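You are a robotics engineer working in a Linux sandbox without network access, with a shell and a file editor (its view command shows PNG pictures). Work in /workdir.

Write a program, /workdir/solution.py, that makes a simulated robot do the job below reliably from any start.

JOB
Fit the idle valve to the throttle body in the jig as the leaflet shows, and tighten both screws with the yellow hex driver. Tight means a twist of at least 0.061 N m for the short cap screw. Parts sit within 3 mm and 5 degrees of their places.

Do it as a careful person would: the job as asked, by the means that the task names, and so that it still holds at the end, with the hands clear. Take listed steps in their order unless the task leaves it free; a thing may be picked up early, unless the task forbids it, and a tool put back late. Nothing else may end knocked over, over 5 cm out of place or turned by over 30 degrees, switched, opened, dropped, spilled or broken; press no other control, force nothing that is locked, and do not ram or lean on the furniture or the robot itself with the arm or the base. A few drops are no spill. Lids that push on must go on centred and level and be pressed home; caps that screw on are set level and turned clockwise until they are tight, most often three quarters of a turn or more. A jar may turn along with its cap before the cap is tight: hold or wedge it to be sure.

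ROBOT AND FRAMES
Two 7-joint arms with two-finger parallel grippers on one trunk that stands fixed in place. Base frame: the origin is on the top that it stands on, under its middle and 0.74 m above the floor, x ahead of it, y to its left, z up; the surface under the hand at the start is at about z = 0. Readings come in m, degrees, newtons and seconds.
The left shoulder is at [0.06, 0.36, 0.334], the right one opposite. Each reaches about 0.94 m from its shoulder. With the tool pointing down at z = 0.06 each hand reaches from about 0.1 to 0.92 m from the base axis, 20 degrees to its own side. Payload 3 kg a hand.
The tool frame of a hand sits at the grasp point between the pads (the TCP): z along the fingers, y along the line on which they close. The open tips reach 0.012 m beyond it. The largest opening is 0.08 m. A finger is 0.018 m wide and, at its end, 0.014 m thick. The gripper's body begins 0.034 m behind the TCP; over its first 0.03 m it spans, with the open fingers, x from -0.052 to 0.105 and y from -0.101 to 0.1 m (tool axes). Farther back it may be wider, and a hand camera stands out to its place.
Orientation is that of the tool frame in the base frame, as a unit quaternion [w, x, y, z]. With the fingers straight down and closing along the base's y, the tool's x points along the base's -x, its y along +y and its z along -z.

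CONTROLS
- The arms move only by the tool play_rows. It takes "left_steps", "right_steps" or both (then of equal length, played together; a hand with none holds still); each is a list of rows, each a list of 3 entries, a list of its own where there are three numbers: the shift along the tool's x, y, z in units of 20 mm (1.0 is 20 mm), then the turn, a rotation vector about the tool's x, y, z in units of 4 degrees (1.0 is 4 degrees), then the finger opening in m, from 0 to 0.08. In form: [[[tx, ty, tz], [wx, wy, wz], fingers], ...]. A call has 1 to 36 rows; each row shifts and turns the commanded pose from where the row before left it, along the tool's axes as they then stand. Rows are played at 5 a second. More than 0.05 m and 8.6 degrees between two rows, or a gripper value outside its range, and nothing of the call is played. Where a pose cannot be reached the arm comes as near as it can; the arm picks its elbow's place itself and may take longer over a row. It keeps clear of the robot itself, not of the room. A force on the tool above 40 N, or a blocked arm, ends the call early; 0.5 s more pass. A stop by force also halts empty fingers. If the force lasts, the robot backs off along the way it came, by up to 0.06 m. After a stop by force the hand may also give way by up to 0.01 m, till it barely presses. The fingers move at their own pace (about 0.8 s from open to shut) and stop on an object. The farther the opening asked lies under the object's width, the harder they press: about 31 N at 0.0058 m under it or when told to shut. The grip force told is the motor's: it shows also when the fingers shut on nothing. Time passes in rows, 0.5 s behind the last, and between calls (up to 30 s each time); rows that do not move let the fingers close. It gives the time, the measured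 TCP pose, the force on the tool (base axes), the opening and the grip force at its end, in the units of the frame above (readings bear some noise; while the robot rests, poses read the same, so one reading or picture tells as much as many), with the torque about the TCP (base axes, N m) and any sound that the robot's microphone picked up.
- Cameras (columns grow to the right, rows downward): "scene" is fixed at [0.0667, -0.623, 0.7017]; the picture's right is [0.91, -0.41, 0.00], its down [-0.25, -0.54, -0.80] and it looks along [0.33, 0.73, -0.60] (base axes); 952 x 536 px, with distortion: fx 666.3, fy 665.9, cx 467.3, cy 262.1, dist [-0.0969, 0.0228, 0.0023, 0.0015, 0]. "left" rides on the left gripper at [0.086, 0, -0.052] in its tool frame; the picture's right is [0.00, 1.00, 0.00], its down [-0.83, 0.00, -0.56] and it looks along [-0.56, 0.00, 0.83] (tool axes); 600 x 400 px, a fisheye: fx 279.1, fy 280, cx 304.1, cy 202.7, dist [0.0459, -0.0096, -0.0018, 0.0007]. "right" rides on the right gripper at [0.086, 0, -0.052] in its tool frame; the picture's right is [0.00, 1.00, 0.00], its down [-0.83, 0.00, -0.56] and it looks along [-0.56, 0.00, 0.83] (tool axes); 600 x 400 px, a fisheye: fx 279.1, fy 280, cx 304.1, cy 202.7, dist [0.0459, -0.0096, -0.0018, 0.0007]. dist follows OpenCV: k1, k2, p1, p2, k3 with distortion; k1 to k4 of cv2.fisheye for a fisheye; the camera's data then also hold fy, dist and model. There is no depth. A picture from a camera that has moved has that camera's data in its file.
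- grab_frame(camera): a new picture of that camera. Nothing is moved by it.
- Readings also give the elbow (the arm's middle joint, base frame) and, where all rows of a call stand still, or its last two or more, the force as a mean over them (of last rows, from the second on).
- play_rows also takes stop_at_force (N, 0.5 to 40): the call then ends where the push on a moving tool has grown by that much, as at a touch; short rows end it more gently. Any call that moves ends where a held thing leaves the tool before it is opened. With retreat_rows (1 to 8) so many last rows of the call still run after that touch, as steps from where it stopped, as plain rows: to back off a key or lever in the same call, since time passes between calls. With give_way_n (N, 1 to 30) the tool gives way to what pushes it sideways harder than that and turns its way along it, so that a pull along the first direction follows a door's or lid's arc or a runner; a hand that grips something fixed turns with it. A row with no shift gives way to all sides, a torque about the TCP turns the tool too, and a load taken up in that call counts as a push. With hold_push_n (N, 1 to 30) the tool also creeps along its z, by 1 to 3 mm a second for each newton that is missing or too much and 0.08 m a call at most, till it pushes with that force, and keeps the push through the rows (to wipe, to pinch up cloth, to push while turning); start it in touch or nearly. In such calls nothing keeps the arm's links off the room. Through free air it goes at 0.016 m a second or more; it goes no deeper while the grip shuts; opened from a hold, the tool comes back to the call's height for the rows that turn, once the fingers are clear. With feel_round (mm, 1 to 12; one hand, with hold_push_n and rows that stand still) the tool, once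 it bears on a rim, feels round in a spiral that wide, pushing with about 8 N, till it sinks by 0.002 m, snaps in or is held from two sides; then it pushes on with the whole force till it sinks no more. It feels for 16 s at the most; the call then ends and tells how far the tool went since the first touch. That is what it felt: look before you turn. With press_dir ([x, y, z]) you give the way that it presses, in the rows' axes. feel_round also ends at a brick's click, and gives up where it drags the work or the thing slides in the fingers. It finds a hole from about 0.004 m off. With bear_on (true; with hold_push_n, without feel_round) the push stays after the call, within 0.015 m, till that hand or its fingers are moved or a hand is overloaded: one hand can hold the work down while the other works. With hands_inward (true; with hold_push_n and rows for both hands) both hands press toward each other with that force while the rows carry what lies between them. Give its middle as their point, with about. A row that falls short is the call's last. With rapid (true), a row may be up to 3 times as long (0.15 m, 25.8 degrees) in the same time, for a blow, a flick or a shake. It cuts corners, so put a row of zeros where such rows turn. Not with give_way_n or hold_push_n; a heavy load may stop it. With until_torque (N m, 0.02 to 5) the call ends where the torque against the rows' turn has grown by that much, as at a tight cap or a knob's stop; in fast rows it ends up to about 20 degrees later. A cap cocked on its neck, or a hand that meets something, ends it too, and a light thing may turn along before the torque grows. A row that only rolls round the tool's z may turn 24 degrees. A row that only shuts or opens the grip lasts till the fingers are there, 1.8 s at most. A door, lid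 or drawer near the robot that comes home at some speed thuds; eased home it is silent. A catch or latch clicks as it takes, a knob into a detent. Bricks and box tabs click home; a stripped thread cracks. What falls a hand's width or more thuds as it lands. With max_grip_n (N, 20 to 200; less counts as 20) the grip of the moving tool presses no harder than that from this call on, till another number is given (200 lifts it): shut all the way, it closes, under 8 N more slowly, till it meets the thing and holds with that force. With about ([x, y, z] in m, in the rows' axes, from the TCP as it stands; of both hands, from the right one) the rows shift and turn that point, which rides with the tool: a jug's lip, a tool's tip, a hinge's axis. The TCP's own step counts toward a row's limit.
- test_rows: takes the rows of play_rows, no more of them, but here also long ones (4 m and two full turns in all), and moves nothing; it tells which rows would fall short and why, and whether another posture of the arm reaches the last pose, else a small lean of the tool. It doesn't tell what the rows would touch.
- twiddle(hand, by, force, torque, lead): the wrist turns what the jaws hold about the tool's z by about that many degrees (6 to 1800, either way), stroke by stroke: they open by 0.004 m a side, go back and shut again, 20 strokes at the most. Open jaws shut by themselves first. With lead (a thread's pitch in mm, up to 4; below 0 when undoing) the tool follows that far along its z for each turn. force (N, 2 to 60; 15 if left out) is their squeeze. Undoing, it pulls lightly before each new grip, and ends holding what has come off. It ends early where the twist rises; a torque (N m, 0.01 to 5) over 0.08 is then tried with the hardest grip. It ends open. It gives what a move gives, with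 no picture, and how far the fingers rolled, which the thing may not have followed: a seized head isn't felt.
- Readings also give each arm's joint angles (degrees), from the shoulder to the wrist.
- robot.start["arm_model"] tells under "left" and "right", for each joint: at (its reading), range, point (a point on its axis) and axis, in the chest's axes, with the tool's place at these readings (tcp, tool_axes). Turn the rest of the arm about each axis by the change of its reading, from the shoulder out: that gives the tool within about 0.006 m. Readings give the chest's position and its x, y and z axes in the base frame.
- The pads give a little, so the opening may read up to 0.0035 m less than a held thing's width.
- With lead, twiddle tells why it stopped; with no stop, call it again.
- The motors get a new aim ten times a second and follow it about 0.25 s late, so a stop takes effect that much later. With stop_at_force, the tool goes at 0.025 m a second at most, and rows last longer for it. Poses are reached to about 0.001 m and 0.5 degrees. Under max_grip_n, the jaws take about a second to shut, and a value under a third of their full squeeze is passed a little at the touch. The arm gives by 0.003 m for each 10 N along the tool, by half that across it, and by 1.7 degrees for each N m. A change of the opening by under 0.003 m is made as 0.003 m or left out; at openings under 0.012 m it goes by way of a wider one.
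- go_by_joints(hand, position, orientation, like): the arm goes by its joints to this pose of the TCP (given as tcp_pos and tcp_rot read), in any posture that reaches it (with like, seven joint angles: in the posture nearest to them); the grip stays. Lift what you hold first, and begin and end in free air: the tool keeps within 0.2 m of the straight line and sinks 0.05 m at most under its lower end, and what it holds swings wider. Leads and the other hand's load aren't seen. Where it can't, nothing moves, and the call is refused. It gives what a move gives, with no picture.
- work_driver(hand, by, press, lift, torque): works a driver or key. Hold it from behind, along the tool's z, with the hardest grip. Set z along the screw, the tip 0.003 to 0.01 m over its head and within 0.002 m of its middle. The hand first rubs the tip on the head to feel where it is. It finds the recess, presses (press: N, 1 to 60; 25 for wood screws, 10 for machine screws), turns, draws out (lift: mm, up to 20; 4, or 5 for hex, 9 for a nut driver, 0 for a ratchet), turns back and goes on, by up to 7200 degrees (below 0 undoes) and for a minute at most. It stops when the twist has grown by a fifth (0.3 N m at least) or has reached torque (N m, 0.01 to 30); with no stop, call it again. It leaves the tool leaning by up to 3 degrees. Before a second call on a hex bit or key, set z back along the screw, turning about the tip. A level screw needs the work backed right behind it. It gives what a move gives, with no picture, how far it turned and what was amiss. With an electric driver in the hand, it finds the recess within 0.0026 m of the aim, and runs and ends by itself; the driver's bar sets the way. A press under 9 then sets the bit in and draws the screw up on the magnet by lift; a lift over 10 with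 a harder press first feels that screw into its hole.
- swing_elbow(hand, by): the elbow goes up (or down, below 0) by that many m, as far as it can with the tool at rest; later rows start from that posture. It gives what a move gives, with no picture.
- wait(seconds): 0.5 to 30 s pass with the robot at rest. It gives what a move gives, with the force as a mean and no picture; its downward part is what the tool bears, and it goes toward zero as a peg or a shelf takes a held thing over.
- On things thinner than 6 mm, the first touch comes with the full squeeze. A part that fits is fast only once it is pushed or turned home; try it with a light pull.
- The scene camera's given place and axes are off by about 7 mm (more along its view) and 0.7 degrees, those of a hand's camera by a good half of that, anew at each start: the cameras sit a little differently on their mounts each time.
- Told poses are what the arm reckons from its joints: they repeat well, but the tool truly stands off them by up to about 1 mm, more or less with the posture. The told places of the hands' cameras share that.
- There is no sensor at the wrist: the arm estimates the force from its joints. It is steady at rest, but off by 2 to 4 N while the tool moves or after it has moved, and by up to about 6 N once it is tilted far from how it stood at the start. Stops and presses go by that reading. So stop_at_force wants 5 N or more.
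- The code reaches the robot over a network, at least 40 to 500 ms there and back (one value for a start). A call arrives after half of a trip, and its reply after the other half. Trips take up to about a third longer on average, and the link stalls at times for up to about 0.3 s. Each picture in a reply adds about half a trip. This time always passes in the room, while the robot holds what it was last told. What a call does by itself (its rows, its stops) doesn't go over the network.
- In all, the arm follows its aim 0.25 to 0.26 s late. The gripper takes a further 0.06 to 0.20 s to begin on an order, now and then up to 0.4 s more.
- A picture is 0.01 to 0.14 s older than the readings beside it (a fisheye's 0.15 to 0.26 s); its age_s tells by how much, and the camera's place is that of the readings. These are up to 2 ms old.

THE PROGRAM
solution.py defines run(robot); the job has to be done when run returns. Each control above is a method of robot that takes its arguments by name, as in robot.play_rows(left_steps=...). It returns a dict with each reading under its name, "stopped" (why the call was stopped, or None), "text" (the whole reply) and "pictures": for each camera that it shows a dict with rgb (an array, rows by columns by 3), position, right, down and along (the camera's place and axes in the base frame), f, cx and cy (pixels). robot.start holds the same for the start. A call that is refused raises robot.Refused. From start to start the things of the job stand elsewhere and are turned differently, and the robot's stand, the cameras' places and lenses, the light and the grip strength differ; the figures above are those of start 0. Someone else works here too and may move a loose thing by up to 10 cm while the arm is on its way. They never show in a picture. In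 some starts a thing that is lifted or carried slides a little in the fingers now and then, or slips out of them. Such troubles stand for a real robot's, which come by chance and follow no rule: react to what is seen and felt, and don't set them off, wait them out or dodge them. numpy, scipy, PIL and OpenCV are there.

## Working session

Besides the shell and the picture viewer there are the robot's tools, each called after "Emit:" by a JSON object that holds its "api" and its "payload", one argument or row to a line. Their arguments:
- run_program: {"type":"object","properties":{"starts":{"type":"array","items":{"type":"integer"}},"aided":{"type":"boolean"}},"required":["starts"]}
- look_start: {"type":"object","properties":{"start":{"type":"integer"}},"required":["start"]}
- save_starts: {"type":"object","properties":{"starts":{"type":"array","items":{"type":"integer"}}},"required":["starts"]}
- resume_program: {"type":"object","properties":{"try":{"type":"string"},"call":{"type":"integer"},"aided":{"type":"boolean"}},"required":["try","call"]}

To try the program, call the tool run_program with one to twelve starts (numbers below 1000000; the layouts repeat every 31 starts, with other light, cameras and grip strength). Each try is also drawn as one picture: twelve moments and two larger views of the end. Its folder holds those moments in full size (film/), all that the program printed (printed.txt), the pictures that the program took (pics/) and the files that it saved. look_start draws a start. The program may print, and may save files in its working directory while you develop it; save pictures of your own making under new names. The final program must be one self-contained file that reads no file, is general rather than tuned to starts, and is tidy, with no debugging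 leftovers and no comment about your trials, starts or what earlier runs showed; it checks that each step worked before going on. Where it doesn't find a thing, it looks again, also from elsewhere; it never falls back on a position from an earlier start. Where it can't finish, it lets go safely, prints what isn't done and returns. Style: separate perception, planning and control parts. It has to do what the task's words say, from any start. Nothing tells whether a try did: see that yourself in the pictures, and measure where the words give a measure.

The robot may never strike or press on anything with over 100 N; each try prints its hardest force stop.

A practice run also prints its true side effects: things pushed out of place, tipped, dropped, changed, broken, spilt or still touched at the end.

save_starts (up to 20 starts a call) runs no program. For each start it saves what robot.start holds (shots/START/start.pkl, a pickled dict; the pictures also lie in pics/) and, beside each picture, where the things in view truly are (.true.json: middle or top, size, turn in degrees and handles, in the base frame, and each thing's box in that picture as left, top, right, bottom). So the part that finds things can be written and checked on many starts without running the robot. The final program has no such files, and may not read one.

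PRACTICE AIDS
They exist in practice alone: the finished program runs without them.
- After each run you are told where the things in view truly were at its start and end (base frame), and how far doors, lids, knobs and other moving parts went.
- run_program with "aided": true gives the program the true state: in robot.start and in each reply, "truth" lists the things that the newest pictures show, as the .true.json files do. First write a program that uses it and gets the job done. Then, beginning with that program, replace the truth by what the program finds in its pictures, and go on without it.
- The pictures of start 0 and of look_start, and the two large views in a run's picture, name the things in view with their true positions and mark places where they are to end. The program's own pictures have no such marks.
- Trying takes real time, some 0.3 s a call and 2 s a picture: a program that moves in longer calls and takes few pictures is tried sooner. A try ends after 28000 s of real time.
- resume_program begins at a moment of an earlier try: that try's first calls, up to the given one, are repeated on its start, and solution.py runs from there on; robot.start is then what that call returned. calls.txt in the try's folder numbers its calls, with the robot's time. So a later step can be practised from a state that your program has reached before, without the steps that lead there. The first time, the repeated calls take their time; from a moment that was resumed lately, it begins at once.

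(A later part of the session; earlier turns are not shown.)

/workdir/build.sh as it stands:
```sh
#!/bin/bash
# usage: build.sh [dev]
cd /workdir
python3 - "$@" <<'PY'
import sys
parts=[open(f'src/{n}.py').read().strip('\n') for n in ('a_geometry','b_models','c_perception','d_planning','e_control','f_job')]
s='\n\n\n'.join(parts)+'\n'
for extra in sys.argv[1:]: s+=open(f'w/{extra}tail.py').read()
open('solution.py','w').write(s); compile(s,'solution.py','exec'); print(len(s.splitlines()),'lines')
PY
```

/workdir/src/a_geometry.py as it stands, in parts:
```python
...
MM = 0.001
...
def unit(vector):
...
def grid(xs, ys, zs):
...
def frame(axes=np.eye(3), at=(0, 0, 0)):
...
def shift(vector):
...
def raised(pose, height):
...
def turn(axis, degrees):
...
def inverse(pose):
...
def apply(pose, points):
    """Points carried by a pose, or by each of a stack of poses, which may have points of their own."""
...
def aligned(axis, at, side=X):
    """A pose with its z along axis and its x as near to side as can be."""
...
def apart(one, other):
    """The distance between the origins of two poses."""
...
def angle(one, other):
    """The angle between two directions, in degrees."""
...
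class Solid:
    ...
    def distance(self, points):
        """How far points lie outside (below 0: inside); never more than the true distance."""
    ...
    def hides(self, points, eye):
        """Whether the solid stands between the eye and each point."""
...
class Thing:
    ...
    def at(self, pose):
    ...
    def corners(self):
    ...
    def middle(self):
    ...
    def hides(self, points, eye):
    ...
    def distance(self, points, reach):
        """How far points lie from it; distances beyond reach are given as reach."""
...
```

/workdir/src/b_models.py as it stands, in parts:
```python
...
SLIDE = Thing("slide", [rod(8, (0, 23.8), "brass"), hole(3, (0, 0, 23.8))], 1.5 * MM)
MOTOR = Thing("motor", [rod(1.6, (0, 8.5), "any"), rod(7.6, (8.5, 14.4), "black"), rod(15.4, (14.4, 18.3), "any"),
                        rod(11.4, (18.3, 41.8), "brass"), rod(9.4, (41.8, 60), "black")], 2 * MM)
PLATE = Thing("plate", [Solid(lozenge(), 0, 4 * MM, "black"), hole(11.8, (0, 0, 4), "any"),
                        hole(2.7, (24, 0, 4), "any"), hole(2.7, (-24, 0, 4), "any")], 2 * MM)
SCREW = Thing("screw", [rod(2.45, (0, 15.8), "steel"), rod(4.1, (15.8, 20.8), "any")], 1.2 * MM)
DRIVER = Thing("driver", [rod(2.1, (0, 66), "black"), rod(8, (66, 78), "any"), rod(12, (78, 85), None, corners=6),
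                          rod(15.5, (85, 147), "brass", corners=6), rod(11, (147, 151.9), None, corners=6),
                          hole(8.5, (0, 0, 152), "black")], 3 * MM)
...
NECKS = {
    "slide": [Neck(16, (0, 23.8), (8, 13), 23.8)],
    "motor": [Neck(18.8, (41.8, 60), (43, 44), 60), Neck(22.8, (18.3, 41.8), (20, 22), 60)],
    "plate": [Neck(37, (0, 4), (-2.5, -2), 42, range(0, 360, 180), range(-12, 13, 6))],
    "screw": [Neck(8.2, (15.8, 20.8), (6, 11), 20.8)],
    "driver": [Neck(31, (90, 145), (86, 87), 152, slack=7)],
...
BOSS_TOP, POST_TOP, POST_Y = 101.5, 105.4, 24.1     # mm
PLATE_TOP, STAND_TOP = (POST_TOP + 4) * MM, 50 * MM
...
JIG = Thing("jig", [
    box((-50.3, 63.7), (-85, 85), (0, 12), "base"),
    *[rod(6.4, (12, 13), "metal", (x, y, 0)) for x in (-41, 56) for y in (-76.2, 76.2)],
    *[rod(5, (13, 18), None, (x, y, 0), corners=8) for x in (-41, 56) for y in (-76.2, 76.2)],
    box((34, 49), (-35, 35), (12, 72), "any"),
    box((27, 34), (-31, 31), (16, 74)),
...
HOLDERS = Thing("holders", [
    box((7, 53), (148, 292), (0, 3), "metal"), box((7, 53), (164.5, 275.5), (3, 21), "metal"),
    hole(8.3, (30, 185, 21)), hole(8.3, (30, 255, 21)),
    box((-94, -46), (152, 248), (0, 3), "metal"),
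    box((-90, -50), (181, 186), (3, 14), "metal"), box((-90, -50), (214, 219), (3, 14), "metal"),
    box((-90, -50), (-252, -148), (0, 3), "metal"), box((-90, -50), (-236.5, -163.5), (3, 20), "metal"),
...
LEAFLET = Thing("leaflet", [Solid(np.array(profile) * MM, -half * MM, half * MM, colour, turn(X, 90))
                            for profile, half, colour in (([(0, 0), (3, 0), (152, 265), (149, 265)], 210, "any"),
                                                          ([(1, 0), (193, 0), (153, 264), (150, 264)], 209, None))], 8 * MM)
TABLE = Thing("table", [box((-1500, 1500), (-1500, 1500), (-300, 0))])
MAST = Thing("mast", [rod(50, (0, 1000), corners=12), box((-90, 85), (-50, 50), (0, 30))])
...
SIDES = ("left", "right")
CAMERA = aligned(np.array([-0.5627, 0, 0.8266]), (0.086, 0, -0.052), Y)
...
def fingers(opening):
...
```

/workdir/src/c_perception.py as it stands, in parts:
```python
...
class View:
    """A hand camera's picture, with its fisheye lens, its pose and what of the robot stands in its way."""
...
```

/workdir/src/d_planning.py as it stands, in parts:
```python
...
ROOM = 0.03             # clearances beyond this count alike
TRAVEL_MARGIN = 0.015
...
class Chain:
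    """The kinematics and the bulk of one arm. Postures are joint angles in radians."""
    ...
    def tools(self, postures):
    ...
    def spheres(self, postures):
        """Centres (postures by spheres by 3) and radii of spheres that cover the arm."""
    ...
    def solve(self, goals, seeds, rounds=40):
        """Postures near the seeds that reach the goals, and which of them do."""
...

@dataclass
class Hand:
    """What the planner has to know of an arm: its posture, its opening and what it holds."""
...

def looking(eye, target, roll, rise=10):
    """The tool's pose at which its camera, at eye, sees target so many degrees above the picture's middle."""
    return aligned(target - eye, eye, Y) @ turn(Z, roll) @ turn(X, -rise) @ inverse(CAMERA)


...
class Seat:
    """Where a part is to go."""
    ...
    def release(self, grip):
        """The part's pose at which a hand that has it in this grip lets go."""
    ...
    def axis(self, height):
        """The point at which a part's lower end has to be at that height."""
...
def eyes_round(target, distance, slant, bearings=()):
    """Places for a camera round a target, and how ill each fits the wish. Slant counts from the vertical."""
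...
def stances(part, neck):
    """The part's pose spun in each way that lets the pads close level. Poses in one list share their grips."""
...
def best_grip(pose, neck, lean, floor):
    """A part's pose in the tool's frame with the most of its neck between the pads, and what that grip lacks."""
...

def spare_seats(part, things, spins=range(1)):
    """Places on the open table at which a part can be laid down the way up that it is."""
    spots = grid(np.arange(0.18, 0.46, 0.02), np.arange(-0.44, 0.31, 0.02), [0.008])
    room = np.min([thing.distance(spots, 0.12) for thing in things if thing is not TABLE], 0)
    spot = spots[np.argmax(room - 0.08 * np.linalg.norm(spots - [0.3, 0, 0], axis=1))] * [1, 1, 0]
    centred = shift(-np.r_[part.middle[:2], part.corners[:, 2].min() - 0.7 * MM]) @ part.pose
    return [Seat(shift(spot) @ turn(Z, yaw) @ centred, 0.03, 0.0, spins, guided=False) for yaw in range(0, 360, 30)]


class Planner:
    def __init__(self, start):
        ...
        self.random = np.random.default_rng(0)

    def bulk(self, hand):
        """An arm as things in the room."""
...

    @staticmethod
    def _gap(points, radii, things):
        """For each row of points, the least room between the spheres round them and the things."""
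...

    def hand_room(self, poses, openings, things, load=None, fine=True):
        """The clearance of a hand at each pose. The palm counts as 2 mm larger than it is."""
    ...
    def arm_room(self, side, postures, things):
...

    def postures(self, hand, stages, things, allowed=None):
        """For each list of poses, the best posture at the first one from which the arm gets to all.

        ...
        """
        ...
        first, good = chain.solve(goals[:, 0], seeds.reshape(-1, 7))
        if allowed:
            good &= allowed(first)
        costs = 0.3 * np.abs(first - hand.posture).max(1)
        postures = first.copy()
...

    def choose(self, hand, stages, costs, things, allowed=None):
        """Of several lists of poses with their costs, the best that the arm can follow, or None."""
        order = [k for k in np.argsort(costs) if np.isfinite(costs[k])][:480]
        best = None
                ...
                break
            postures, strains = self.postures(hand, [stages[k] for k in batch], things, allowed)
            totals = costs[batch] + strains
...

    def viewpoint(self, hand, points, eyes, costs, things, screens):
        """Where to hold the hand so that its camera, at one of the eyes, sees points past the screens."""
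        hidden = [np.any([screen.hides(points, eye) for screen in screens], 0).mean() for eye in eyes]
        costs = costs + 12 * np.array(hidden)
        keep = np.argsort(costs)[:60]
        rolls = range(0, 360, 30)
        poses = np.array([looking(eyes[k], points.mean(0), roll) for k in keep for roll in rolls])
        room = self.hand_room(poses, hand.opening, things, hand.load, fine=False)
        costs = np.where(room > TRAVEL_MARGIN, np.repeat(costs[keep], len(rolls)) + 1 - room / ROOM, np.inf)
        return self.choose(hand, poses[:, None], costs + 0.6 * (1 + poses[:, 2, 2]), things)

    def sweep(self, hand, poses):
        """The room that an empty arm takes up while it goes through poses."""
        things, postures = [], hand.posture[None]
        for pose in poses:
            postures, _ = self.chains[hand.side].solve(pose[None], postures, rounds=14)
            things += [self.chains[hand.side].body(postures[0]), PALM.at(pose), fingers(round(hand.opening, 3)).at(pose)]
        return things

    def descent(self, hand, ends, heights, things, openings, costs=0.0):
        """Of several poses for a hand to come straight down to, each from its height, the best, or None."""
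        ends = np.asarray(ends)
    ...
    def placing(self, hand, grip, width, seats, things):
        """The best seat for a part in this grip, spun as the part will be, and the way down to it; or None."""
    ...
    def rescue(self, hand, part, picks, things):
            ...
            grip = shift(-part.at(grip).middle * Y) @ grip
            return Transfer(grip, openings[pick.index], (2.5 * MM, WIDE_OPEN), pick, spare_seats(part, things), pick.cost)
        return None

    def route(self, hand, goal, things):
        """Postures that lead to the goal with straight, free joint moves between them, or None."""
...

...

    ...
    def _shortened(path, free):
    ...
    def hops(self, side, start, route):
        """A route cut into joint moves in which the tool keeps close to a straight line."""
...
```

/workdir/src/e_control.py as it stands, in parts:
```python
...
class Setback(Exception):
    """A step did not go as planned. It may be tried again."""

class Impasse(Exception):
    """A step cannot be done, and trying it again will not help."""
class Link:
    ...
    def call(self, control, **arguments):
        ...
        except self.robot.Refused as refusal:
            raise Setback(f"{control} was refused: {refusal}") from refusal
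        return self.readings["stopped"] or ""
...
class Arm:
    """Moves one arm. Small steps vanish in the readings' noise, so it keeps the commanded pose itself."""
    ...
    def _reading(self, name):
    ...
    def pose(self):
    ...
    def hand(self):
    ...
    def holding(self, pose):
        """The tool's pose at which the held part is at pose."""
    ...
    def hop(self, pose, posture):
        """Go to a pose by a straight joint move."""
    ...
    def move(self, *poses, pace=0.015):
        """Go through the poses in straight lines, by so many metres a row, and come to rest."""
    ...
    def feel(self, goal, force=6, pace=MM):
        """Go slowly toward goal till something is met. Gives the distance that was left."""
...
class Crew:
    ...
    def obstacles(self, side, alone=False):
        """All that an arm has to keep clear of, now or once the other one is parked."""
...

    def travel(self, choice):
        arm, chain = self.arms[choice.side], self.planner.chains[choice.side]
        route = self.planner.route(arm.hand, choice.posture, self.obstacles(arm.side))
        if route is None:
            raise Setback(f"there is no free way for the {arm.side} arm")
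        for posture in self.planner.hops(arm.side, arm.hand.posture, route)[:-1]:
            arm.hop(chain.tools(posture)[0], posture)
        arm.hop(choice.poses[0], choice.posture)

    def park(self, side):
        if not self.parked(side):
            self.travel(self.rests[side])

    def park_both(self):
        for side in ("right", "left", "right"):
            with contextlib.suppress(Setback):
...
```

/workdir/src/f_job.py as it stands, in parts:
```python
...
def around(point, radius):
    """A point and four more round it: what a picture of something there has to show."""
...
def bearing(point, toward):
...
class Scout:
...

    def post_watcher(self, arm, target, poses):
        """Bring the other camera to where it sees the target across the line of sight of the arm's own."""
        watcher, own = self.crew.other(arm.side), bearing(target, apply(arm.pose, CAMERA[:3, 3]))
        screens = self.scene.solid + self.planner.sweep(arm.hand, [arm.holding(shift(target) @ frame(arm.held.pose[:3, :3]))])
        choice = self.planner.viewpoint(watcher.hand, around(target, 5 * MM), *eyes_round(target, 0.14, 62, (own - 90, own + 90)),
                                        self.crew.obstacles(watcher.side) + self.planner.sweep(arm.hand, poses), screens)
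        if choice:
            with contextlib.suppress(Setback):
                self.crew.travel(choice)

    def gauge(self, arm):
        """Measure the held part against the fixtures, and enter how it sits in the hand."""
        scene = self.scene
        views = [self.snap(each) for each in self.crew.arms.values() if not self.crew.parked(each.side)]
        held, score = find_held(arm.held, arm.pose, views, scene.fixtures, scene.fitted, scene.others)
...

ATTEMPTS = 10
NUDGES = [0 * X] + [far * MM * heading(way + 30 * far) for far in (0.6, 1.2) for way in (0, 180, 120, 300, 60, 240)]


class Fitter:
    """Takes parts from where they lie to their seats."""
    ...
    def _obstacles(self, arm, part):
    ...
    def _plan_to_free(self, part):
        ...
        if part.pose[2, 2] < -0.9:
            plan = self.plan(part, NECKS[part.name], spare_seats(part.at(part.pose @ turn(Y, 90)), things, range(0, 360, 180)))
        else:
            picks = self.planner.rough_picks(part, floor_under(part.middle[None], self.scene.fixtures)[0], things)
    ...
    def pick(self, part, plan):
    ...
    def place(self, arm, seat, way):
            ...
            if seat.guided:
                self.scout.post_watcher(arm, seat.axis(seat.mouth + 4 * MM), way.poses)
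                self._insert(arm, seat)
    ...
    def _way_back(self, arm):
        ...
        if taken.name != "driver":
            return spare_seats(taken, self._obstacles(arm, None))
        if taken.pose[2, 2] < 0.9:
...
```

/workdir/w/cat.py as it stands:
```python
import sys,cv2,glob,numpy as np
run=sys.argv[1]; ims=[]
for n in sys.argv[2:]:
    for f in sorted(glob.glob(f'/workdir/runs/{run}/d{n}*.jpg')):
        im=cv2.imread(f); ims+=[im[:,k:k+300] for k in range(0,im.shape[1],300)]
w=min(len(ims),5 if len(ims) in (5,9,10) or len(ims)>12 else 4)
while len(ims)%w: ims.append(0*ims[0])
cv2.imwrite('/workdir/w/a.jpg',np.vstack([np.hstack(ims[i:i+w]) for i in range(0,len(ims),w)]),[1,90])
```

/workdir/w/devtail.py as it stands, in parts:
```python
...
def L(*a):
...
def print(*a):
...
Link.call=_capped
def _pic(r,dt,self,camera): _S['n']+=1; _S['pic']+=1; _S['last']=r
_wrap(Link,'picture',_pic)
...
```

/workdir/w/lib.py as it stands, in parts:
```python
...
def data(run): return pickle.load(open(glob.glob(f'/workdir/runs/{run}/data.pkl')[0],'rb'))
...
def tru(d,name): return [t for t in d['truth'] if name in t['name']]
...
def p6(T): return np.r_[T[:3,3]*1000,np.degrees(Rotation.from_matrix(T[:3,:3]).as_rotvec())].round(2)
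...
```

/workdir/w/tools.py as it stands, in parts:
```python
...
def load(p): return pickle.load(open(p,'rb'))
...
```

```bash
cd /workdir; cat >> w/lib.py <<'PY'
from PIL import Image
MODELS={t.name:t for t in (SLIDE,MOTOR,PLATE,SCREW,DRIVER,JIG,HOLDERS,LEAFLET)}
class Dev:
    def __init__(s,run):
        s.run=run; s.d=pickle.load(open(f'/workdir/runs/{run}/dev.pkl','rb')); s.P=Planner(s.d['start']); s.by={v['n']:v for v in s.d['views']}; s.dumps=s.d['dumps']
        s.trunk=[MAST]+[c.pedestal for c in s.P.chains.values()]
    def view(s,n):
        p=dict(s.by[n]); f=[f for f in glob.glob(f'/workdir/runs/{s.run}/pics/*_{p["side"]}.png') if int(os.path.basename(f).split('_')[0]) in (n+1,)]
        p['rgb']=np.array(Image.open(f[0]).convert('RGB')); o='left' if p['side']=='right' else 'right'
        v=View(p,p['side'],p['mount'],[fingers(round(p['gap'],3)).at(p['tool']),*s.trunk,*s.P.bulk(Hand(o,p['other'],p['ogap']))]); v.n=n; v.tool=p['tool']; return v
    def dec(s,x):
        if isinstance(x,tuple) and x and x[0]=='view': return s.view(x[1])
        if isinstance(x,tuple) and x and x[0]=='thing': return MODELS[x[1]].at(x[2])
        if isinstance(x,list): return [s.dec(y) for y in x]
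        return x
    def get(s,tag,name=None):
        for d in s.dumps:
            if d['tag']==tag and (name is None or name in [v[1] for k,v in d.items() if k in('held','part','guess')]): yield {k:s.dec(v) for k,v in d.items()}
    def scene(s,done):
        c=[c for c in s.d['checkpoints'] if c['done']==done][0]
        return {k:[MODELS[n].at(np.array(p)) for n,p in v] for k,v in c['scene'].items()}
PY
cat > w/t10.py <<'PY'
exec(open('/workdir/w/lib.py').read())
D=Dev('027_start1'); sc=D.scene(4); P=D.P
print([(t.name,(t.middle*1000).round()) for t in sc['loose']])
bench=sc['fixtures'][0].pose
g=[d for d in D.get('inspect','screw')][-1]; part=g['found']
rest=np.radians([-30,-51,-3,154,-2,76,-31])
things=[TABLE]+D.trunk+sc['fixtures']+sc['others']+sc['fitted']+[t for t in sc['loose'] if np.linalg.norm(t.middle-part.middle)>.012]+P.bulk(Hand('right',rest,.08))
seats=spare_seats(part,things); print(p6(seats[0].pose))
for poses in stances(part,NECKS['screw'][0]):
    grip,lack=best_grip(poses[0],NECKS['screw'][0],-70,0); print(p6(grip),lack)
    taken=part.at(poses[0]); seats=spare_seats(taken,things)
    rel=np.array([s.release(grip) for s in seats])@inverse(grip)
    print(P.hand_room(rel,.016,things)*1000)
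PY
python3 w/t10.py
```

```text
[('screw', array([ 142., -103.,    4.])), ('screw', array([ 322., -166.,    3.])), ('screw', array([ 662., -689.,    4.])), ('screw', array([ 572., -696.,    4.]))]Traceback (most recent call last):
  File "/workdir/w/t10.py", line 5, in <module>
    g=[d for d in D.get('inspect','screw')][-1]; part=g['found']
                  ~~~~~^^^^^^^^^^^^^^^^^^^
  File "<string>", line 62, in get
  File "<string>", line 58, in dec
  File "<string>", line 56, in dec
  File "<string>", line 53, in view
IndexError: list index out of range
```

```bash
cd /workdir; ls runs/027_start1/pics | grep png | tr '\n' ' '; python3 -c "
import pickle
d=pickle.load(open('/workdir/runs/027_start1/dev.pkl','rb'))
print([v['n'] for v in d['views']])"
```

```text
000_left.png 000_right.png 000_scene.png 007_left.png 010_left.png 012_left.png 017_right.png 020_right.png 022_right.png 030_left.png 033_left.png 035_left.png 038_left.png 047_right.png 049_right.png 052_right.png 054_right.png 057_right.png 061_right.png 074_left.png 085_left.png 088_left.png 093_left.png 097_left.png 102_left.png 106_left.png 111_left.png 115_left.png 120_left.png 124_left.png 129_left.png 133_left.png 138_left.png 146_left.png 148_left.png 151_left.png 157_left.png 169_right.png 181_left.png 182_right.png 185_left.png 186_right.png 196_right.png 198_right.png 205_left.png 208_left.png 218_right.png 231_left.png 232_right.png 236_left.png 237_right.png 248_right.png 250_right.png 253_right.png 260_right.png 269_right.png 275_right.png 286_left.png [6, 8, 10, 14, 16, 18, 24, 26, 28, 30, 37, 39, 41, 43, 45, 48, 58, 67, 70, 74, 78, 82, 86, 90, 94, 98, 102, 106, 110, 114, 121, 123, 126, 131, 141, 152, 153, 156, 157, 166, 168, 174, 177, 186, 198, 199, 202, 203, 213, 215, 218, 224, 232, 238,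 248]
```

```bash
cd /workdir; python3 - <<'PY'
s=open('w/lib.py').read()
old=s[s.index("        p=dict(s.by[n]); f="):s.index("        p['rgb']=")]
s=s.replace(old,"""        p=dict(s.by[n]); fs=sorted((f for f in glob.glob(f'/workdir/runs/{s.run}/pics/*.png') if not os.path.basename(f).startswith('000')),key=lambda f:int(os.path.basename(f).split('_')[0]))
        f=[fs[-len(s.by):][list(s.by).index(n)]]; assert p['side'] in f[0]
""")
open('w/lib.py','w').write(s)
PY
python3 w/t10.py
```

```text
[('screw', array([ 142., -103.,    4.])), ('screw', array([ 322., -166.,    3.])), ('screw', array([ 662., -689.,    4.])), ('screw', array([ 572., -696.,    4.]))]
[ 290.42 -436.06    3.38   74.39   49.35   54.71]
[-14.7    0.    16.26   0.   110.     0.  ] 1.5388801636283538
[1.399 1.399 1.399 1.399 1.399 1.399 1.399 1.399 1.399 1.399 1.399 1.399]
[-23.2    0.     1.76   0.   110.     0.  ] 1.175700378303706
[-151.731 -151.731 -151.731 -151.731 -151.731 -151.731 -151.731 -151.731 -151.731 -151.731 -151.731 -151.731]
```

```bash
cd /workdir; cat >> w/t10.py <<'PY'
grip,_=best_grip(stances(part,NECKS['screw'][0])[0][0],NECKS['screw'][0],-70,0)
q=np.radians([60,13,16,136,13,42,-137]); hand=Hand('left',q,.007,part.at(grip))
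seats=[Seat(bench @ shift(np.array([0, y, 97.5]) * MM), PLATE_TOP, PLATE_TOP) for y in (-POST_Y, POST_Y)]
seat,way=P.placing(hand,grip,.008,seats,things)
print(np.degrees(way.posture),p6(way.poses[0]))
r=P.route(hand,way.posture,things); print(np.degrees(r)); H=P.hops('left',q,r); print(np.degrees(H)); ch=P.chains['left']
print(ch.tools(np.array([q]+H))[:,:3,3])
path=np.linspace(q,H[0],8); c,rad=ch.spheres(path)
for t in D.trunk: print(t.name,(t.distance(c.reshape(-1,3),1).reshape(8,-1)-rad)[:,8:].min(1), P.hand_room(ch.tools(path),.007,[t]))
print(ch.tools(path)[:,:3,3])
PY
python3 w/t10.py | tail -32
```

```text
[('screw', array([ 142., -103.,    4.])), ('screw', array([ 322., -166.,    3.])), ('screw', array([ 662., -689.,    4.])), ('screw', array([ 572., -696.,    4.]))]
[ 290.42 -436.06    3.38   74.39   49.35   54.71]
[-14.7    0.    16.26   0.   110.     0.  ] 1.5388801636283538
[1.399 1.399 1.399 1.399 1.399 1.399 1.399 1.399 1.399 1.399 1.399 1.399]
[-23.2    0.     1.76   0.   110.     0.  ] 1.175700378303706
[-151.731 -151.731 -151.731 -151.731 -151.731 -151.731 -151.731 -151.731 -151.731 -151.731 -151.731 -151.731]
[ 63.647  38.469  11.768  94.835 -35.89  113.453 -20.196] [307.7  -58.   184.37 -96.45 -74.07 -67.53]
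[[ 49.321  23.663  13.582  84.183 -22.155  77.132 -66.033]
 [ 63.647  38.469  11.768  94.835 -35.89  113.453 -20.196]]
[[  54.66    18.332   14.791  110.091   -4.578   59.566 -101.516]
 [  49.321   23.663   13.582   84.183  -22.155   77.132  -66.033]
 [  63.647   38.469   11.768   94.835  -35.89   113.453  -20.196]]
[[ 0.148 -0.103  0.123]
 [ 0.276 -0.189  0.222]
 [ 0.437 -0.194  0.35 ]
 [ 0.308 -0.058  0.184]]
mast [0.018 0.033 0.042 0.05  0.058 0.066 0.074 0.082] [0.03 0.03 0.03 0.03 0.03 0.03 0.03 0.03]
pedestal [0.099 0.102 0.105 0.109 0.112 0.115 0.118 0.12 ] [0.03 0.03 0.03 0.03 0.03 0.03 0.03 0.03]
pedestal [0.101 0.096 0.094 0.091 0.084 0.078 0.073 0.075] [0.03 0.03 0.03 0.03 0.03 0.03 0.03 0.03]
[[ 0.148 -0.103  0.123]
 [ 0.163 -0.119  0.135]
 [ 0.179 -0.135  0.149]
 [ 0.196 -0.148  0.162]
 [ 0.214 -0.161  0.176]
 [ 0.234 -0.172  0.191]
 [ 0.254 -0.181  0.206]
 [ 0.276 -0.189  0.222]]
```

```bash
cd /workdir; python3 - <<'PY'
def sub(path,old,new,count=1):
    s=open(path).read(); assert s.count(old)>=1,(path,old[:60]); open(path,'w').write(s.replace(old,new,count))
def between(path,a,b,new):
    s=open(path).read(); i=s.index(a); j=s.index(b,i); open(path,'w').write(s[:i]+new+s[j:])
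p='src/d_planning.py'
between(p,'def looking(','@dataclass\nclass Seat','''def looking(eye, target, roll, rise=10, aside=0):
    """The tool's pose at which its camera, at eye, sees target so many degrees above and beside the picture's middle."""
    return aligned(target - eye, eye, Y) @ turn(Z, roll) @ turn(Y, aside) @ turn(X, -rise) @ inverse(CAMERA)


''')
between(p,'def spare_seats(','class Planner','''def spare_seats(part, side, things, spins=range(1)):
    """Places on the open table at which an arm can lay a part down the way up that it is."""
    spots = grid(np.arange(0.18, 0.46, 0.02), np.arange(-0.44, 0.45, 0.02), [0.008])
    room = np.min([thing.distance(spots, 0.1) for thing in things if thing is not TABLE], 0)
    merits = room - 0.12 * np.linalg.norm(spots - [0.32, 0.12 if side == "left" else -0.12, 0], axis=1)
    centred = shift(-np.r_[part.middle[:2], part.corners[:, 2].min() - 0.7 * MM]) @ part.pose
    seats = []
    for _ in range(2):
        spot = spots[merits.argmax()] * [1, 1, 0]
        merits[np.linalg.norm(spots - spot, axis=1) < 0.1] = -np.inf
        seats += [Seat(shift(spot) @ turn(Z, yaw) @ centred, 0.03, 0.0, spins, guided=False) for yaw in range(0, 360, 30)]
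    return seats


''')
sub(p,'spare_seats(part, things), pick.cost)','spare_seats(part, hand.side, things), pick.cost)')
between(p,'    def viewpoint(','    def sweep(','''    def viewpoint(self, hand, points, eyes, costs, things, screens):
        """Where to hold the hand so that its camera, at one of the eyes, sees points past the screens."""
        hidden = np.array([np.any([screen.hides(points, eye) for screen in screens], 0).mean() for eye in eyes])
        cramped = np.min([thing.distance(eyes, ROOM) for thing in things], 0) < ROOM
        costs = np.where(cramped | (hidden > 0.7), np.inf, costs + 12 * hidden)
        order, best = np.argsort(costs)[:np.isfinite(costs).sum()], None
        aims = [(roll + 10 * k, *aim) for k, aim in enumerate(((10, 0), (26, 0), (12, 28), (12, -28)))
                for roll in range(0, 360, 40)]
        for first in range(0, len(order), 20):
            batch = order[first:first + 20]
            if best and best.cost < costs[batch[0]] + 2:
                break
            poses = np.array([looking(eyes[k], points.mean(0), *aim) for k in batch for aim in aims])
            room = self.hand_room(poses, hand.opening, things, hand.load, fine=False)
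            totals = np.add.outer(costs[batch], [(abs(aside) + rise - 10) / 60 for _, rise, aside in aims]).ravel()
            totals = np.where(room > TRAVEL_MARGIN, totals + 1 - room / ROOM + 0.6 * (1 + poses[:, 2, 2]), np.inf)
            choices = [best, self.choose(hand, poses[:, None], totals, things, most=120)]
            best = min(filter(None, choices), key=lambda choice: choice.cost, default=None)
        return best

''')
sub(p,'def choose(self, hand, stages, costs, things, allowed=None):','def choose(self, hand, stages, costs, things, most=480):')
sub(p,'if np.isfinite(costs[k])][:480]','if np.isfinite(costs[k])][:most]')
sub(p,'[stages[k] for k in batch], things, allowed)','[stages[k] for k in batch], things)')
sub(p,'def postures(self, hand, stages, things, allowed=None):','def postures(self, hand, stages, things):')
sub(p,'''        if allowed:
            good &= allowed(first)
''','')
between(p,'    def route(','    @staticmethod\n    def _shortened','''    def _exits(self, chain, posture):
        """Postures with the hand drawn up or back, and with the elbow swung."""
        tool = chain.tools(posture)[0]
        goals = [raised(tool @ shift(-back * Z), up) for up, back in ((0.05, 0), (0.14, 0), (0, 0.07), (0.07, 0.07))]
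        postures, good = chain.solve(np.array(goals), np.tile(posture, (len(goals), 1)), rounds=20)
        return postures[good]

    def route(self, hand, goal, things, detour=False):
        """Postures that lead to the goal with straight, free joint moves between them, or None."""
        chain, start = self.chains[hand.side], hand.posture

        def room(postures):
            return np.minimum(self.hand_room(chain.tools(postures), hand.opening, things, hand.load, fine=False),
                              self.arm_room(hand.side, postures, things) + TRAVEL_MARGIN / 2)

        ends = np.array([start, goal])
        room_at_ends = room(ends) - 2 * MM

        def free(one, other):
            path = np.linspace(one, other, 2 + int(np.abs(other - one).max() / np.radians(1.5)))
            wanted = (room_at_ends + 0.03 * np.abs(path[:, None] - ends).max(2)).min(1).clip(None, TRAVEL_MARGIN)
            return all((room(path[part]) >= wanted[part]).all() for part in (slice(None, None, 6), slice(None)))

        if not detour and free(start, goal):
            return [goal]
        trees = [[[end]] + [[end, node] for node in self._exits(chain, end) if free(end, node)] for end in ends]
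        links = [] if detour else list(itertools.product(*trees))[1:]
        for one, other in sorted(links, key=lambda pair: len(pair[0]) + len(pair[1])):
            if free(one[-1], other[-1]):
                return (one + other[::-1])[1:]
        for attempt in range(800):
            grown, other = trees[attempt % 2], trees[1 - attempt % 2]
            centre = start + self.random.random() * (goal - start) if attempt % 6 < 4 else grown[-1][-1]
            sample = centre + self.random.normal(0, 0.25 + attempt / 800, 7)
            branch = min(grown, key=lambda path: np.linalg.norm(path[-1] - sample))
            step = sample - branch[-1]
            node = np.clip(branch[-1] + step * min(1, 0.8 / np.abs(step).max()), chain.low, chain.high)
            if not free(branch[-1], node):
                continue
            grown.append(branch + [node])
            twig = min(other, key=lambda path: np.linalg.norm(path[-1] - node))
            if free(node, twig[-1]):
                path = grown[-1] + twig[::-1]
                path = path[::-1] if attempt % 2 else path
                return path[1:] if detour else self._shortened(path, free)[1:]
        return None

''')
p='src/e_control.py'
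sub(p,'''class Impasse(''','''class Refusal(Setback):
    """The robot would not take a call, and nothing has moved."""


class Impasse(''')
sub(p,'raise Setback(f"{control} was refused','raise Refusal(f"{control} was refused')
between(p,'    def travel(','    def park(','''    def travel(self, choice):
        """Take an arm to the first of the chosen poses. If the robot refuses a way, another is tried."""
        arm, chain = self.arms[choice.side], self.planner.chains[choice.side]
        for attempt in range(4):
            route = self.planner.route(arm.hand, choice.posture, self.obstacles(arm.side), detour=attempt > 0)
            if route is None:
                break
            with contextlib.suppress(Refusal):
                for posture in self.planner.hops(arm.side, arm.hand.posture, route)[:-1]:
                    arm.hop(chain.tools(posture)[0], posture)
                arm.hop(choice.poses[0], choice.posture)
                return
        raise Setback(f"there is no free way for the {arm.side} arm")

''')
p='src/f_job.py'
sub(p,'''            plan = self.plan(part, NECKS[part.name], spare_seats(part.at(part.pose @ turn(Y, 90)), things, range(0, 360, 180)))
''','''            lying = part.at(part.pose @ turn(Y, 90))
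            plan = self.plan(part, NECKS[part.name], spare_seats(lying, arms[0].side, things, range(0, 360, 180)))
''')
sub(p,'spare_seats(taken, self._obstacles(arm, None))','spare_seats(taken, arm.side, self._obstacles(arm, None))')
p='w/devtail.py'
sub(p,"def _pic(r,","""def _sinit(self,*a): Exception.__init__(self,*a); L('  raised',str(a[0])[:200])
Setback.__init__=_sinit
_oldhop=Arm.hop
def _hop(self,pose,posture):
    try: _oldhop(self,pose,posture)
    except Refusal: L('REFUSED',self.side,np.degrees(self.hand.posture).round(1).tolist(),np.degrees(posture).round(1).tolist(),'other',np.degrees(_S['job'].crew.other(self.side).hand.posture).round().tolist(),(self.pose[:3,3]*1000).round(),(pose[:3,3]*1000).round()); raise
Arm.hop=_hop
def _pic(r,""")
PY
cat > w/t11.py <<'PY'
exec(open('/workdir/w/lib.py').read())
for run,names in (('027_start1',('slide','motor','plate')),('027_start47',('screw',))):
  D=Dev(run); sc=D.scene(4); P=D.P; rest=np.radians([-30,-51,-3,154,-2,76,-31])
  for name in names:
    ds=list(D.get('held',name)); 
    for d in ([ds[0]] if name!='screw' else [ds[0],ds[4]]):
        side=d['views'][0].side if len(d['views'])==1 else min(d['views'],key=lambda v:apart(v.tool,d['tool'])).side; o=SIDES[side=='left']
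        held=d['held']; tool=d['tool']; q,_=P.postures(Hand(side,Chain.EASY,.02),[[tool]],[TABLE]); hand=Hand(side,q[0],.015)
        target=held.pose[:3,3]; own=bearing(target,apply(tool,CAMERA[:3,3]))
        things=[TABLE]+D.trunk+d['things']+P.sweep(hand,[raised(tool,.05),tool,raised(tool,-.025)])
        t0=time.time(); c=P.viewpoint(Hand(o,rest,.08),around(target,5*MM),*eyes_round(target,.14,62,(own-90,own+90)),things,d['things']+P.sweep(hand,[tool]))
        if c:
            eye=apply(c.poses[0],CAMERA[:3,3]); print(run,name,side,'cost %.1f dist %.2f slant %.0f bearing %.0f'%(c.cost,np.linalg.norm(eye-target),angle(eye-target,Z),(bearing(target,eye)-own)%360),np.degrees(c.posture).round(),'%.1fs'%(time.time()-t0))
        else: print(run,name,None,time.time()-t0)
PY
python3 w/t11.py; python3 -c "
exec(open('/workdir/w/lib.py').read()); print(tru(data('025_start1'),'screw'))"
```

```text
027_start1 slide left cost 8.6 dist 0.17 slant 74 bearing 200 [ 11.  22.  -2. 140.  55.  87.  90.] 3.7s
027_start1 motor right cost 4.4 dist 0.17 slant 62 bearing 235 [ 15.  13.   8. 152.  75.  63.  -9.] 1.1s
027_start1 plate right cost 7.2 dist 0.14 slant 62 bearing 150 [ 10.  20.  11. 140.  71.  72.  14.] 0.8s
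027_start47 screw left cost 3.5 dist 0.14 slant 74 bearing 280 [ 10.  14.  -6. 141.  41.  66.  95.] 0.8s
027_start47 screw right cost 10.4 dist 0.28 slant 38 bearing 250 [  21.   42.   45.   66.   -7.  103. -150.] 3.1s
[{'name': 'short cap screw', 'centre': [0.321, -0.167, 0.003], 'size': [0.008, 0.008, 0.021], 'yaw': 137.0, 'tilt': 84, 'foot_top_z': [-0.003, 0.01]}, {'name': 'short cap screw', 'centre': [0.141, -0.103, 0.003], 'size': [0.008, 0.008, 0.021], 'yaw': 91.0, 'tilt': 84, 'foot_top_z': [-0.003, 0.01]}]
```

```bash
cd /workdir; python3 - <<'PY'
def sub(path,old,new,count=1):
    s=open(path).read(); assert s.count(old)>=1,(path,old[:60]); open(path,'w').write(s.replace(old,new,count))
def between(path,a,b,new):
    s=open(path).read(); i=s.index(a); j=s.index(b,i); open(path,'w').write(s[:i]+new+s[j:])
p='src/f_job.py'
between(p,'    def post_watcher(','    def gauge(','''    def post_watcher(self, arm, target, poses):
        """Bring the other camera to where it sees the target across the line of sight of the arm's own."""
        watcher, there = self.crew.other(arm.side), arm.holding(shift(target) @ frame(arm.held.pose[:3, :3]))
        eyes, costs = eyes_round(target, 0.14, 66)
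        sights = unit(eyes - target)
        costs += 4 * (sights @ unit(apply(there, CAMERA[:3, 3]) - target)) ** 2 + 1.5 * (1 - np.abs(sights @ there[:3, 1]))
        choice = self.planner.viewpoint(watcher.hand, around(target, 4 * MM), eyes, costs,
                                        self.crew.obstacles(watcher.side) + self.planner.sweep(arm.hand, poses),
                                        self.scene.solid + self.planner.sweep(arm.hand, [there]))
        if choice:
            with contextlib.suppress(Setback):
                self.crew.travel(choice)

''')
sub(p,"self.scout.post_watcher(arm, seat.axis(seat.mouth + 4 * MM), way.poses)","self.scout.post_watcher(arm, seat.axis(seat.mouth + HOVER), way.poses)")
sub(p,"ATTEMPTS = 10\n","ATTEMPTS = 10\nHOVER = 0.012           # how far over its seat's mouth a held part is measured\n")
PY
python3 w/mkresume.py 027_start47 4
cat > w/x1tail.py <<'PY'

def _exp(self,arm,seat):
    def at(h,n=0*X): return arm.holding(frame(seat.pose[:3,:3],np.r_[seat.pose[:2,3],h]+n))
    m=seat.mouth
    def peek():
        keep=arm.load
        try: self.scout.gauge(arm)
        except Setback: pass
        arm.load=keep
    arm.feel(at(m+HOVER),pace=4*MM); self.scout.gauge(arm); arm.move(at(m+HOVER),pace=2*MM); peek()
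    res=[]
    pts=[(0,0),(0,0),(.5,0),(-.5,0),(0,.5),(0,-.5),(1,0),(-1,0),(0,1),(0,-1),(1.5,0),(-1.5,0),(0,1.5),(0,-1.5),(0,0),(2.5,0),(0,3),(0,0)]
    for k,(x,y) in enumerate(pts):
        n=np.array([x,y,0])*MM
        arm.move(at(m+4*MM,n),at(m+2*MM,n),pace=3*MM); f0=arm._reading('contact_force'); p0=arm.held.pose[:3,3]
        arm.move(at(m-2*MM,n),pace=2*MM); z=arm.held.pose[2,3]
        if z<m-1.2*MM:
            arm.feel(at(m-6*MM,n),force=5)
        L('PROBE',(x,y),'from',((p0-seat.pose[:3,3])*1000)[:2],'z %.1f then %.1f'%((z-m)*1000,(arm.held.pose[2,3]-m)*1000),'dF',arm._reading('contact_force')-f0,'xy',((arm.held.pose[:3,3]-seat.pose[:3,3])*1000)[:2])
        arm.move(at(m+4*MM,n),pace=3*MM)
        if k in (5,9,13,15,16,17):
            arm.move(at(m+HOVER),pace=3*MM); peek()
    for x,y,f,pace in ((3,0,5,1),(3,0,6,1),(-3,0,5,.5),(0,3,5,1)):
        n=np.array([x,y,0])*MM
        arm.move(at(m+2.5*MM,n),pace=3*MM); arm.feel(at(m-7*MM,n),force=f,pace=pace*MM); L('FEEL',(x,y,f,pace),'z %.1f'%((arm.held.pose[2,3]-m)*1000))
        arm.move(at(m+4*MM,n),at(m+HOVER),pace=3*MM); peek()
    raise SystemError
Fitter._insert=_exp
PY
./build.sh dev resume x1
```

```text
resume at call 186
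2229 lines
```

Emit:
{"api": "resume_program", "payload": {
  "try": "027_start47",
  "call": 186
}}

```text
start 47: the program ran to its end; ended at 594 s after 134 calls; force stops 0; side effects: idle screw1 is still touched; picture: runs/028_start47/film.png
truly, at the start (base frame, m): valve slide middle [0.249, 0.115, 0.012], turned -99.0 degrees; stepper motor middle [0.383, 0.178, 0.03], turned 66.0 degrees; retaining plate middle [0.29, 0.025, 0.016], turned -90.0 degrees; short cap screw middle [0.229, -0.067, 0.003], turned 61.0 degrees; short cap screw middle [0.397, -0.302, 0.003], turned 69.0 degrees; small hex driver middle [0.4, -0.435, 0.08], turned -90.0 degrees; idle valve leaflet middle [0.608, -0.119, 0.133], turned -88.0 degrees
truly, at the end (base frame, m): stepper motor middle [0.36, -0.175, 0.117], turned -13.0 degrees; retaining plate middle [0.36, -0.174, 0.107], turned -90.0 degrees; short cap screw middle [0.36, -0.15, 0.175], turned -82.0 degrees; short cap screw middle [0.397, -0.302, 0.003], turned 69.0 degrees; small hex driver middle [0.4, -0.435, 0.08], turned -90.0 degrees; idle valve leaflet middle [0.608, -0.119, 0.133], turned -88.0 degrees
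DEV CAP
steps 4 calls 320 pics 27 t 594 real 455
```

```bash
cd /workdir; grep "PROBE\|FEEL\|held screw\|travel\|plan \|seat \|REFUSED\|raised" runs/028_start47/log.txt | cut -c1-190; cd runs/028_start47; python3 ../../w/cat.py 028_start47 $(ls d*held* | cut -c2-5 | sed -n '1p;3p;6p;7p;9p;12p')
```

```text
[c187 t382 r233]    travel right [242. -30.  74.] cost 0.7 [ 38.  13.  18. 146.  11.  42. -75.] off 1 1.5s
[c189 t385 r236]    travel right [181.   5.  70.] cost 1.1 [ 49.  23.  22. 133. -11.  61. -77.] off 2 1.1s
[c190 t385 r241] plan screw ('left', 'cost 6.0', 'open 20', 'grip', array([-21.2 ,   0.  ,   9.91]), 'lean -84', 'tilt 2', 'pickcost 1.5') 3s
[c194 t396 r247]    travel right [ 300. -520.  380.] cost 1.3 [-24. -51.  -7. 154.  -6.  76. -58.] off 1 2.8s
[c197 t402 r250]    travel left [239. -71. 123.] cost 1.5 [  27.   11.   38.  144.  -18.   27. -121.] off 1 3.1s
[c205 t417 r261] seat [ 0.  24.1 97.5] ax[-0.   0.  57.3] x60 cost 4.6 0s
[c207 t424 r267]    travel left [ 364. -144.  187.] cost 4.6 [ 27.  28.  15. 123.  92.  74.  29.] off 1 5.7s
[c208 t429 r272]    travel right [ 374. -260.  129.] cost 3.2 [ -6.  19.   1. 138.  40.  86.  84.] off 2 4.0s
[c211 t432 r277] held screw like 0.35 views 2 at [  0.37  23.44 121.2 ] ax[-1.8 -3.1 57.2] x60 change [-0.37 -0.85  0.36  0.14 -3.7  -0.03] 0.5s
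[c214 t435 r282] held screw like 0.72 views 2 at [ -0.21  24.41 121.  ] ax[ 2.3  3.7 57.1] x60 change [-0.23  0.1  -0.16  0.12  4.33  0.  ] 0.5s
[c217 t441 r287] PROBE (0, 0) from [0.15 0.29] z -2.0 then -6.3 dF [ 0.4 -0.5  1.1] xy [ 0.35 -0.21]
[c221 t448 r293] PROBE (0, 0) from [-0.01 -0.09] z -2.2 then -6.2 dF [ 0.6 -1.2 -0.2] xy [ 0.39 -0.19]
[c225 t455 r299] PROBE (0.5, 0) from [ 0.29 -0.29] z -2.1 then -5.6 dF [ 0.1 -0.1 -0.6] xy [ 0.35 -0.41]
[c229 t462 r304] PROBE (-0.5, 0) from [-0.71  0.11] z -1.8 then -4.5 dF [ 1.4 -0.1  4.3] xy [-0.02 -0.19]
[c233 t468 r310] PROBE (0, 0.5) from [-0.25  0.19] z -1.9 then -5.7 dF [ 2.1  0.1 -0.2] xy [-0.15  0.09]
[c237 t475 r315] PROBE (0, -0.5) from [ 0.25 -0.21] z -1.6 then -5.4 dF [ 1.  -0.3  1.5] xy [0.05 0.09]
[c241 t478 r321] held screw like 0.61 views 2 at [ -1.58  24.61 120.46] ax[ 2.1  3.6 57.1] x60 change [-0.23  1.47 -0.99  0.08  4.22 -0.03] 0.5s
[c244 t485 r326] PROBE (1, 0) from [ 0.75 -0.21] z -2.1 then -5.4 dF [-0.5  1.   0.4] xy [ 0.61 -0.22]
[c248 t492 r331] PROBE (-1, 0) from [-1.25 -0.21] z -1.9 then -4.6 dF [ 2.4 -0.1  3.4] xy [-0.26 -0.28]
[c252 t498 r337] PROBE (0, 1) from [0.39 0.81] z -2.6 then -6.0 dF [ 0.5 -0.5 -0.7] xy [0.21 0.08]
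[c255 t503 r341] PROBE (0, -1) from [ 0.35 -1.31] z 1.1 then 1.1 dF [-0.5  2.   8.1] xy [ 0.63 -1.81]
[c259 t506 r347] held screw like 0.70 views 2 at [ -0.23  23.2  120.92] ax[ 2.7  5.  57. ] x60 change [-0.95 -0.34 -0.22 -0.06  5.82 -0.01] 0.5s
[c262 t513 r352] PROBE (1.5, 0) from [1.55 0.49] z -1.8 then -4.7 dF [-0.1 -0.2 -0.6] xy [1.25 0.09]
[c265 t517 r357] PROBE (-1.5, 0) from [-2.29  0.18] z 1.0 then 1.0 dF [-0.5  1.5  7.6] xy [-1.81 -0.43]
[c268 t522 r361] PROBE (0, 1.5) from [-0.91  1.51] z 1.0 then 1.0 dF [-0.8  2.1  9.1] xy [-0.63  1.02]
[c272 t528 r368] PROBE (0, -1.5) from [-0.25 -1.41] z -2.0 then -5.0 dF [3.3 0.7 3.5] xy [ 0.45 -0.96]
[c276 t532 r373] held screw like 0.73 views 2 at [ -0.41  24.25 121.3 ] ax[ 3.5  5.2 57. ] x60 change [ 0.15 -0.11 -0.34  0.47  6.3   0.03] 0.5s
[c279 t538 r378] PROBE (0, 0) from [-0.31 -0.09] z -1.6 then -4.3 dF [ 1.7 -3.1  1.9] xy [-0.16 -0.58]
[c282 t543 r383] PROBE (2.5, 0) from [2.25 0.09] z 0.8 then 0.8 dF [-0.6  1.4  8. ] xy [ 2.29 -0.73]
[c286 t546 r390] held screw like 0.81 views 2 at [ -0.28  25.   121.11] ax[ 3.4  5.3 57. ] x60 change [ 0.38 -0.28 -0.23  0.25  6.35  0.03] 0.5s
[c288 t550 r394] PROBE (0, 3) from [-0.55  3.09] z 0.7 then 0.7 dF [-0.8  1.6  7.1] xy [-0.33  2.62]
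[c292 t553 r401] held screw like 0.83 views 2 at [ -0.2   24.71 121.98] ax[ 1.7  2.8 57.2] x60 change [ 0.55  0.07  0.44 -0.01  3.34 -0.02] 0.5s
[c295 t560 r407] PROBE (0, 0) from [-0.31  0.21] z -1.6 then -4.7 dF [-0.5 -0.4  1.1] xy [-0.21 -0.69]
[c299 t563 r413] held screw like 0.81 views 2 at [ -0.08  23.96 121.3 ] ax[ 3.4  5.  57. ] x60 change [0.37 0.06 0.36 0.37 6.07 0.02] 0.5s
[c301 t568 r417] FEEL (3, 0, 5, 1) z 0.7
[c304 t570 r423] held screw like 0.74 views 2 at [  0.14  24.04 121.98] ax[ 1.9  2.9 57.2] x60 change [ 0.42 -0.27  0.44  0.11  3.57  0.  ] 0.5s
[c306 t575 r427] FEEL (3, 0, 6, 1) z 1.1
[c309 t577 r432] held screw like 0.39 views 2 at [  0.1   24.56 121.14] ax[-0.7 -1.4 57.3] x60 change [ 1.02  0.18 -0.29  0.15 -1.46  0.04] 0.5s
[c311 t582 r438] FEEL (-3, 0, 5, 0.5) z 0.7
[c314 t584 r444] held screw like 0.70 views 2 at [ -0.14  24.66 121.16] ax[ 2.8  4.9 57. ] x60 change [ 0.42  0.38  0.02 -0.11  5.72 -0.01] 0.6s
[c316 t589 r448] FEEL (0, 3, 5, 1) z 0.6
[c319 t591 r453] held screw like 0.76 views 2 at [  1.02  23.27 122.18] ax[ 2.6  4.2 57.1] x60 change [ 0.55 -0.96  0.84  0.18  5.   -0.  ] 0.5s
```

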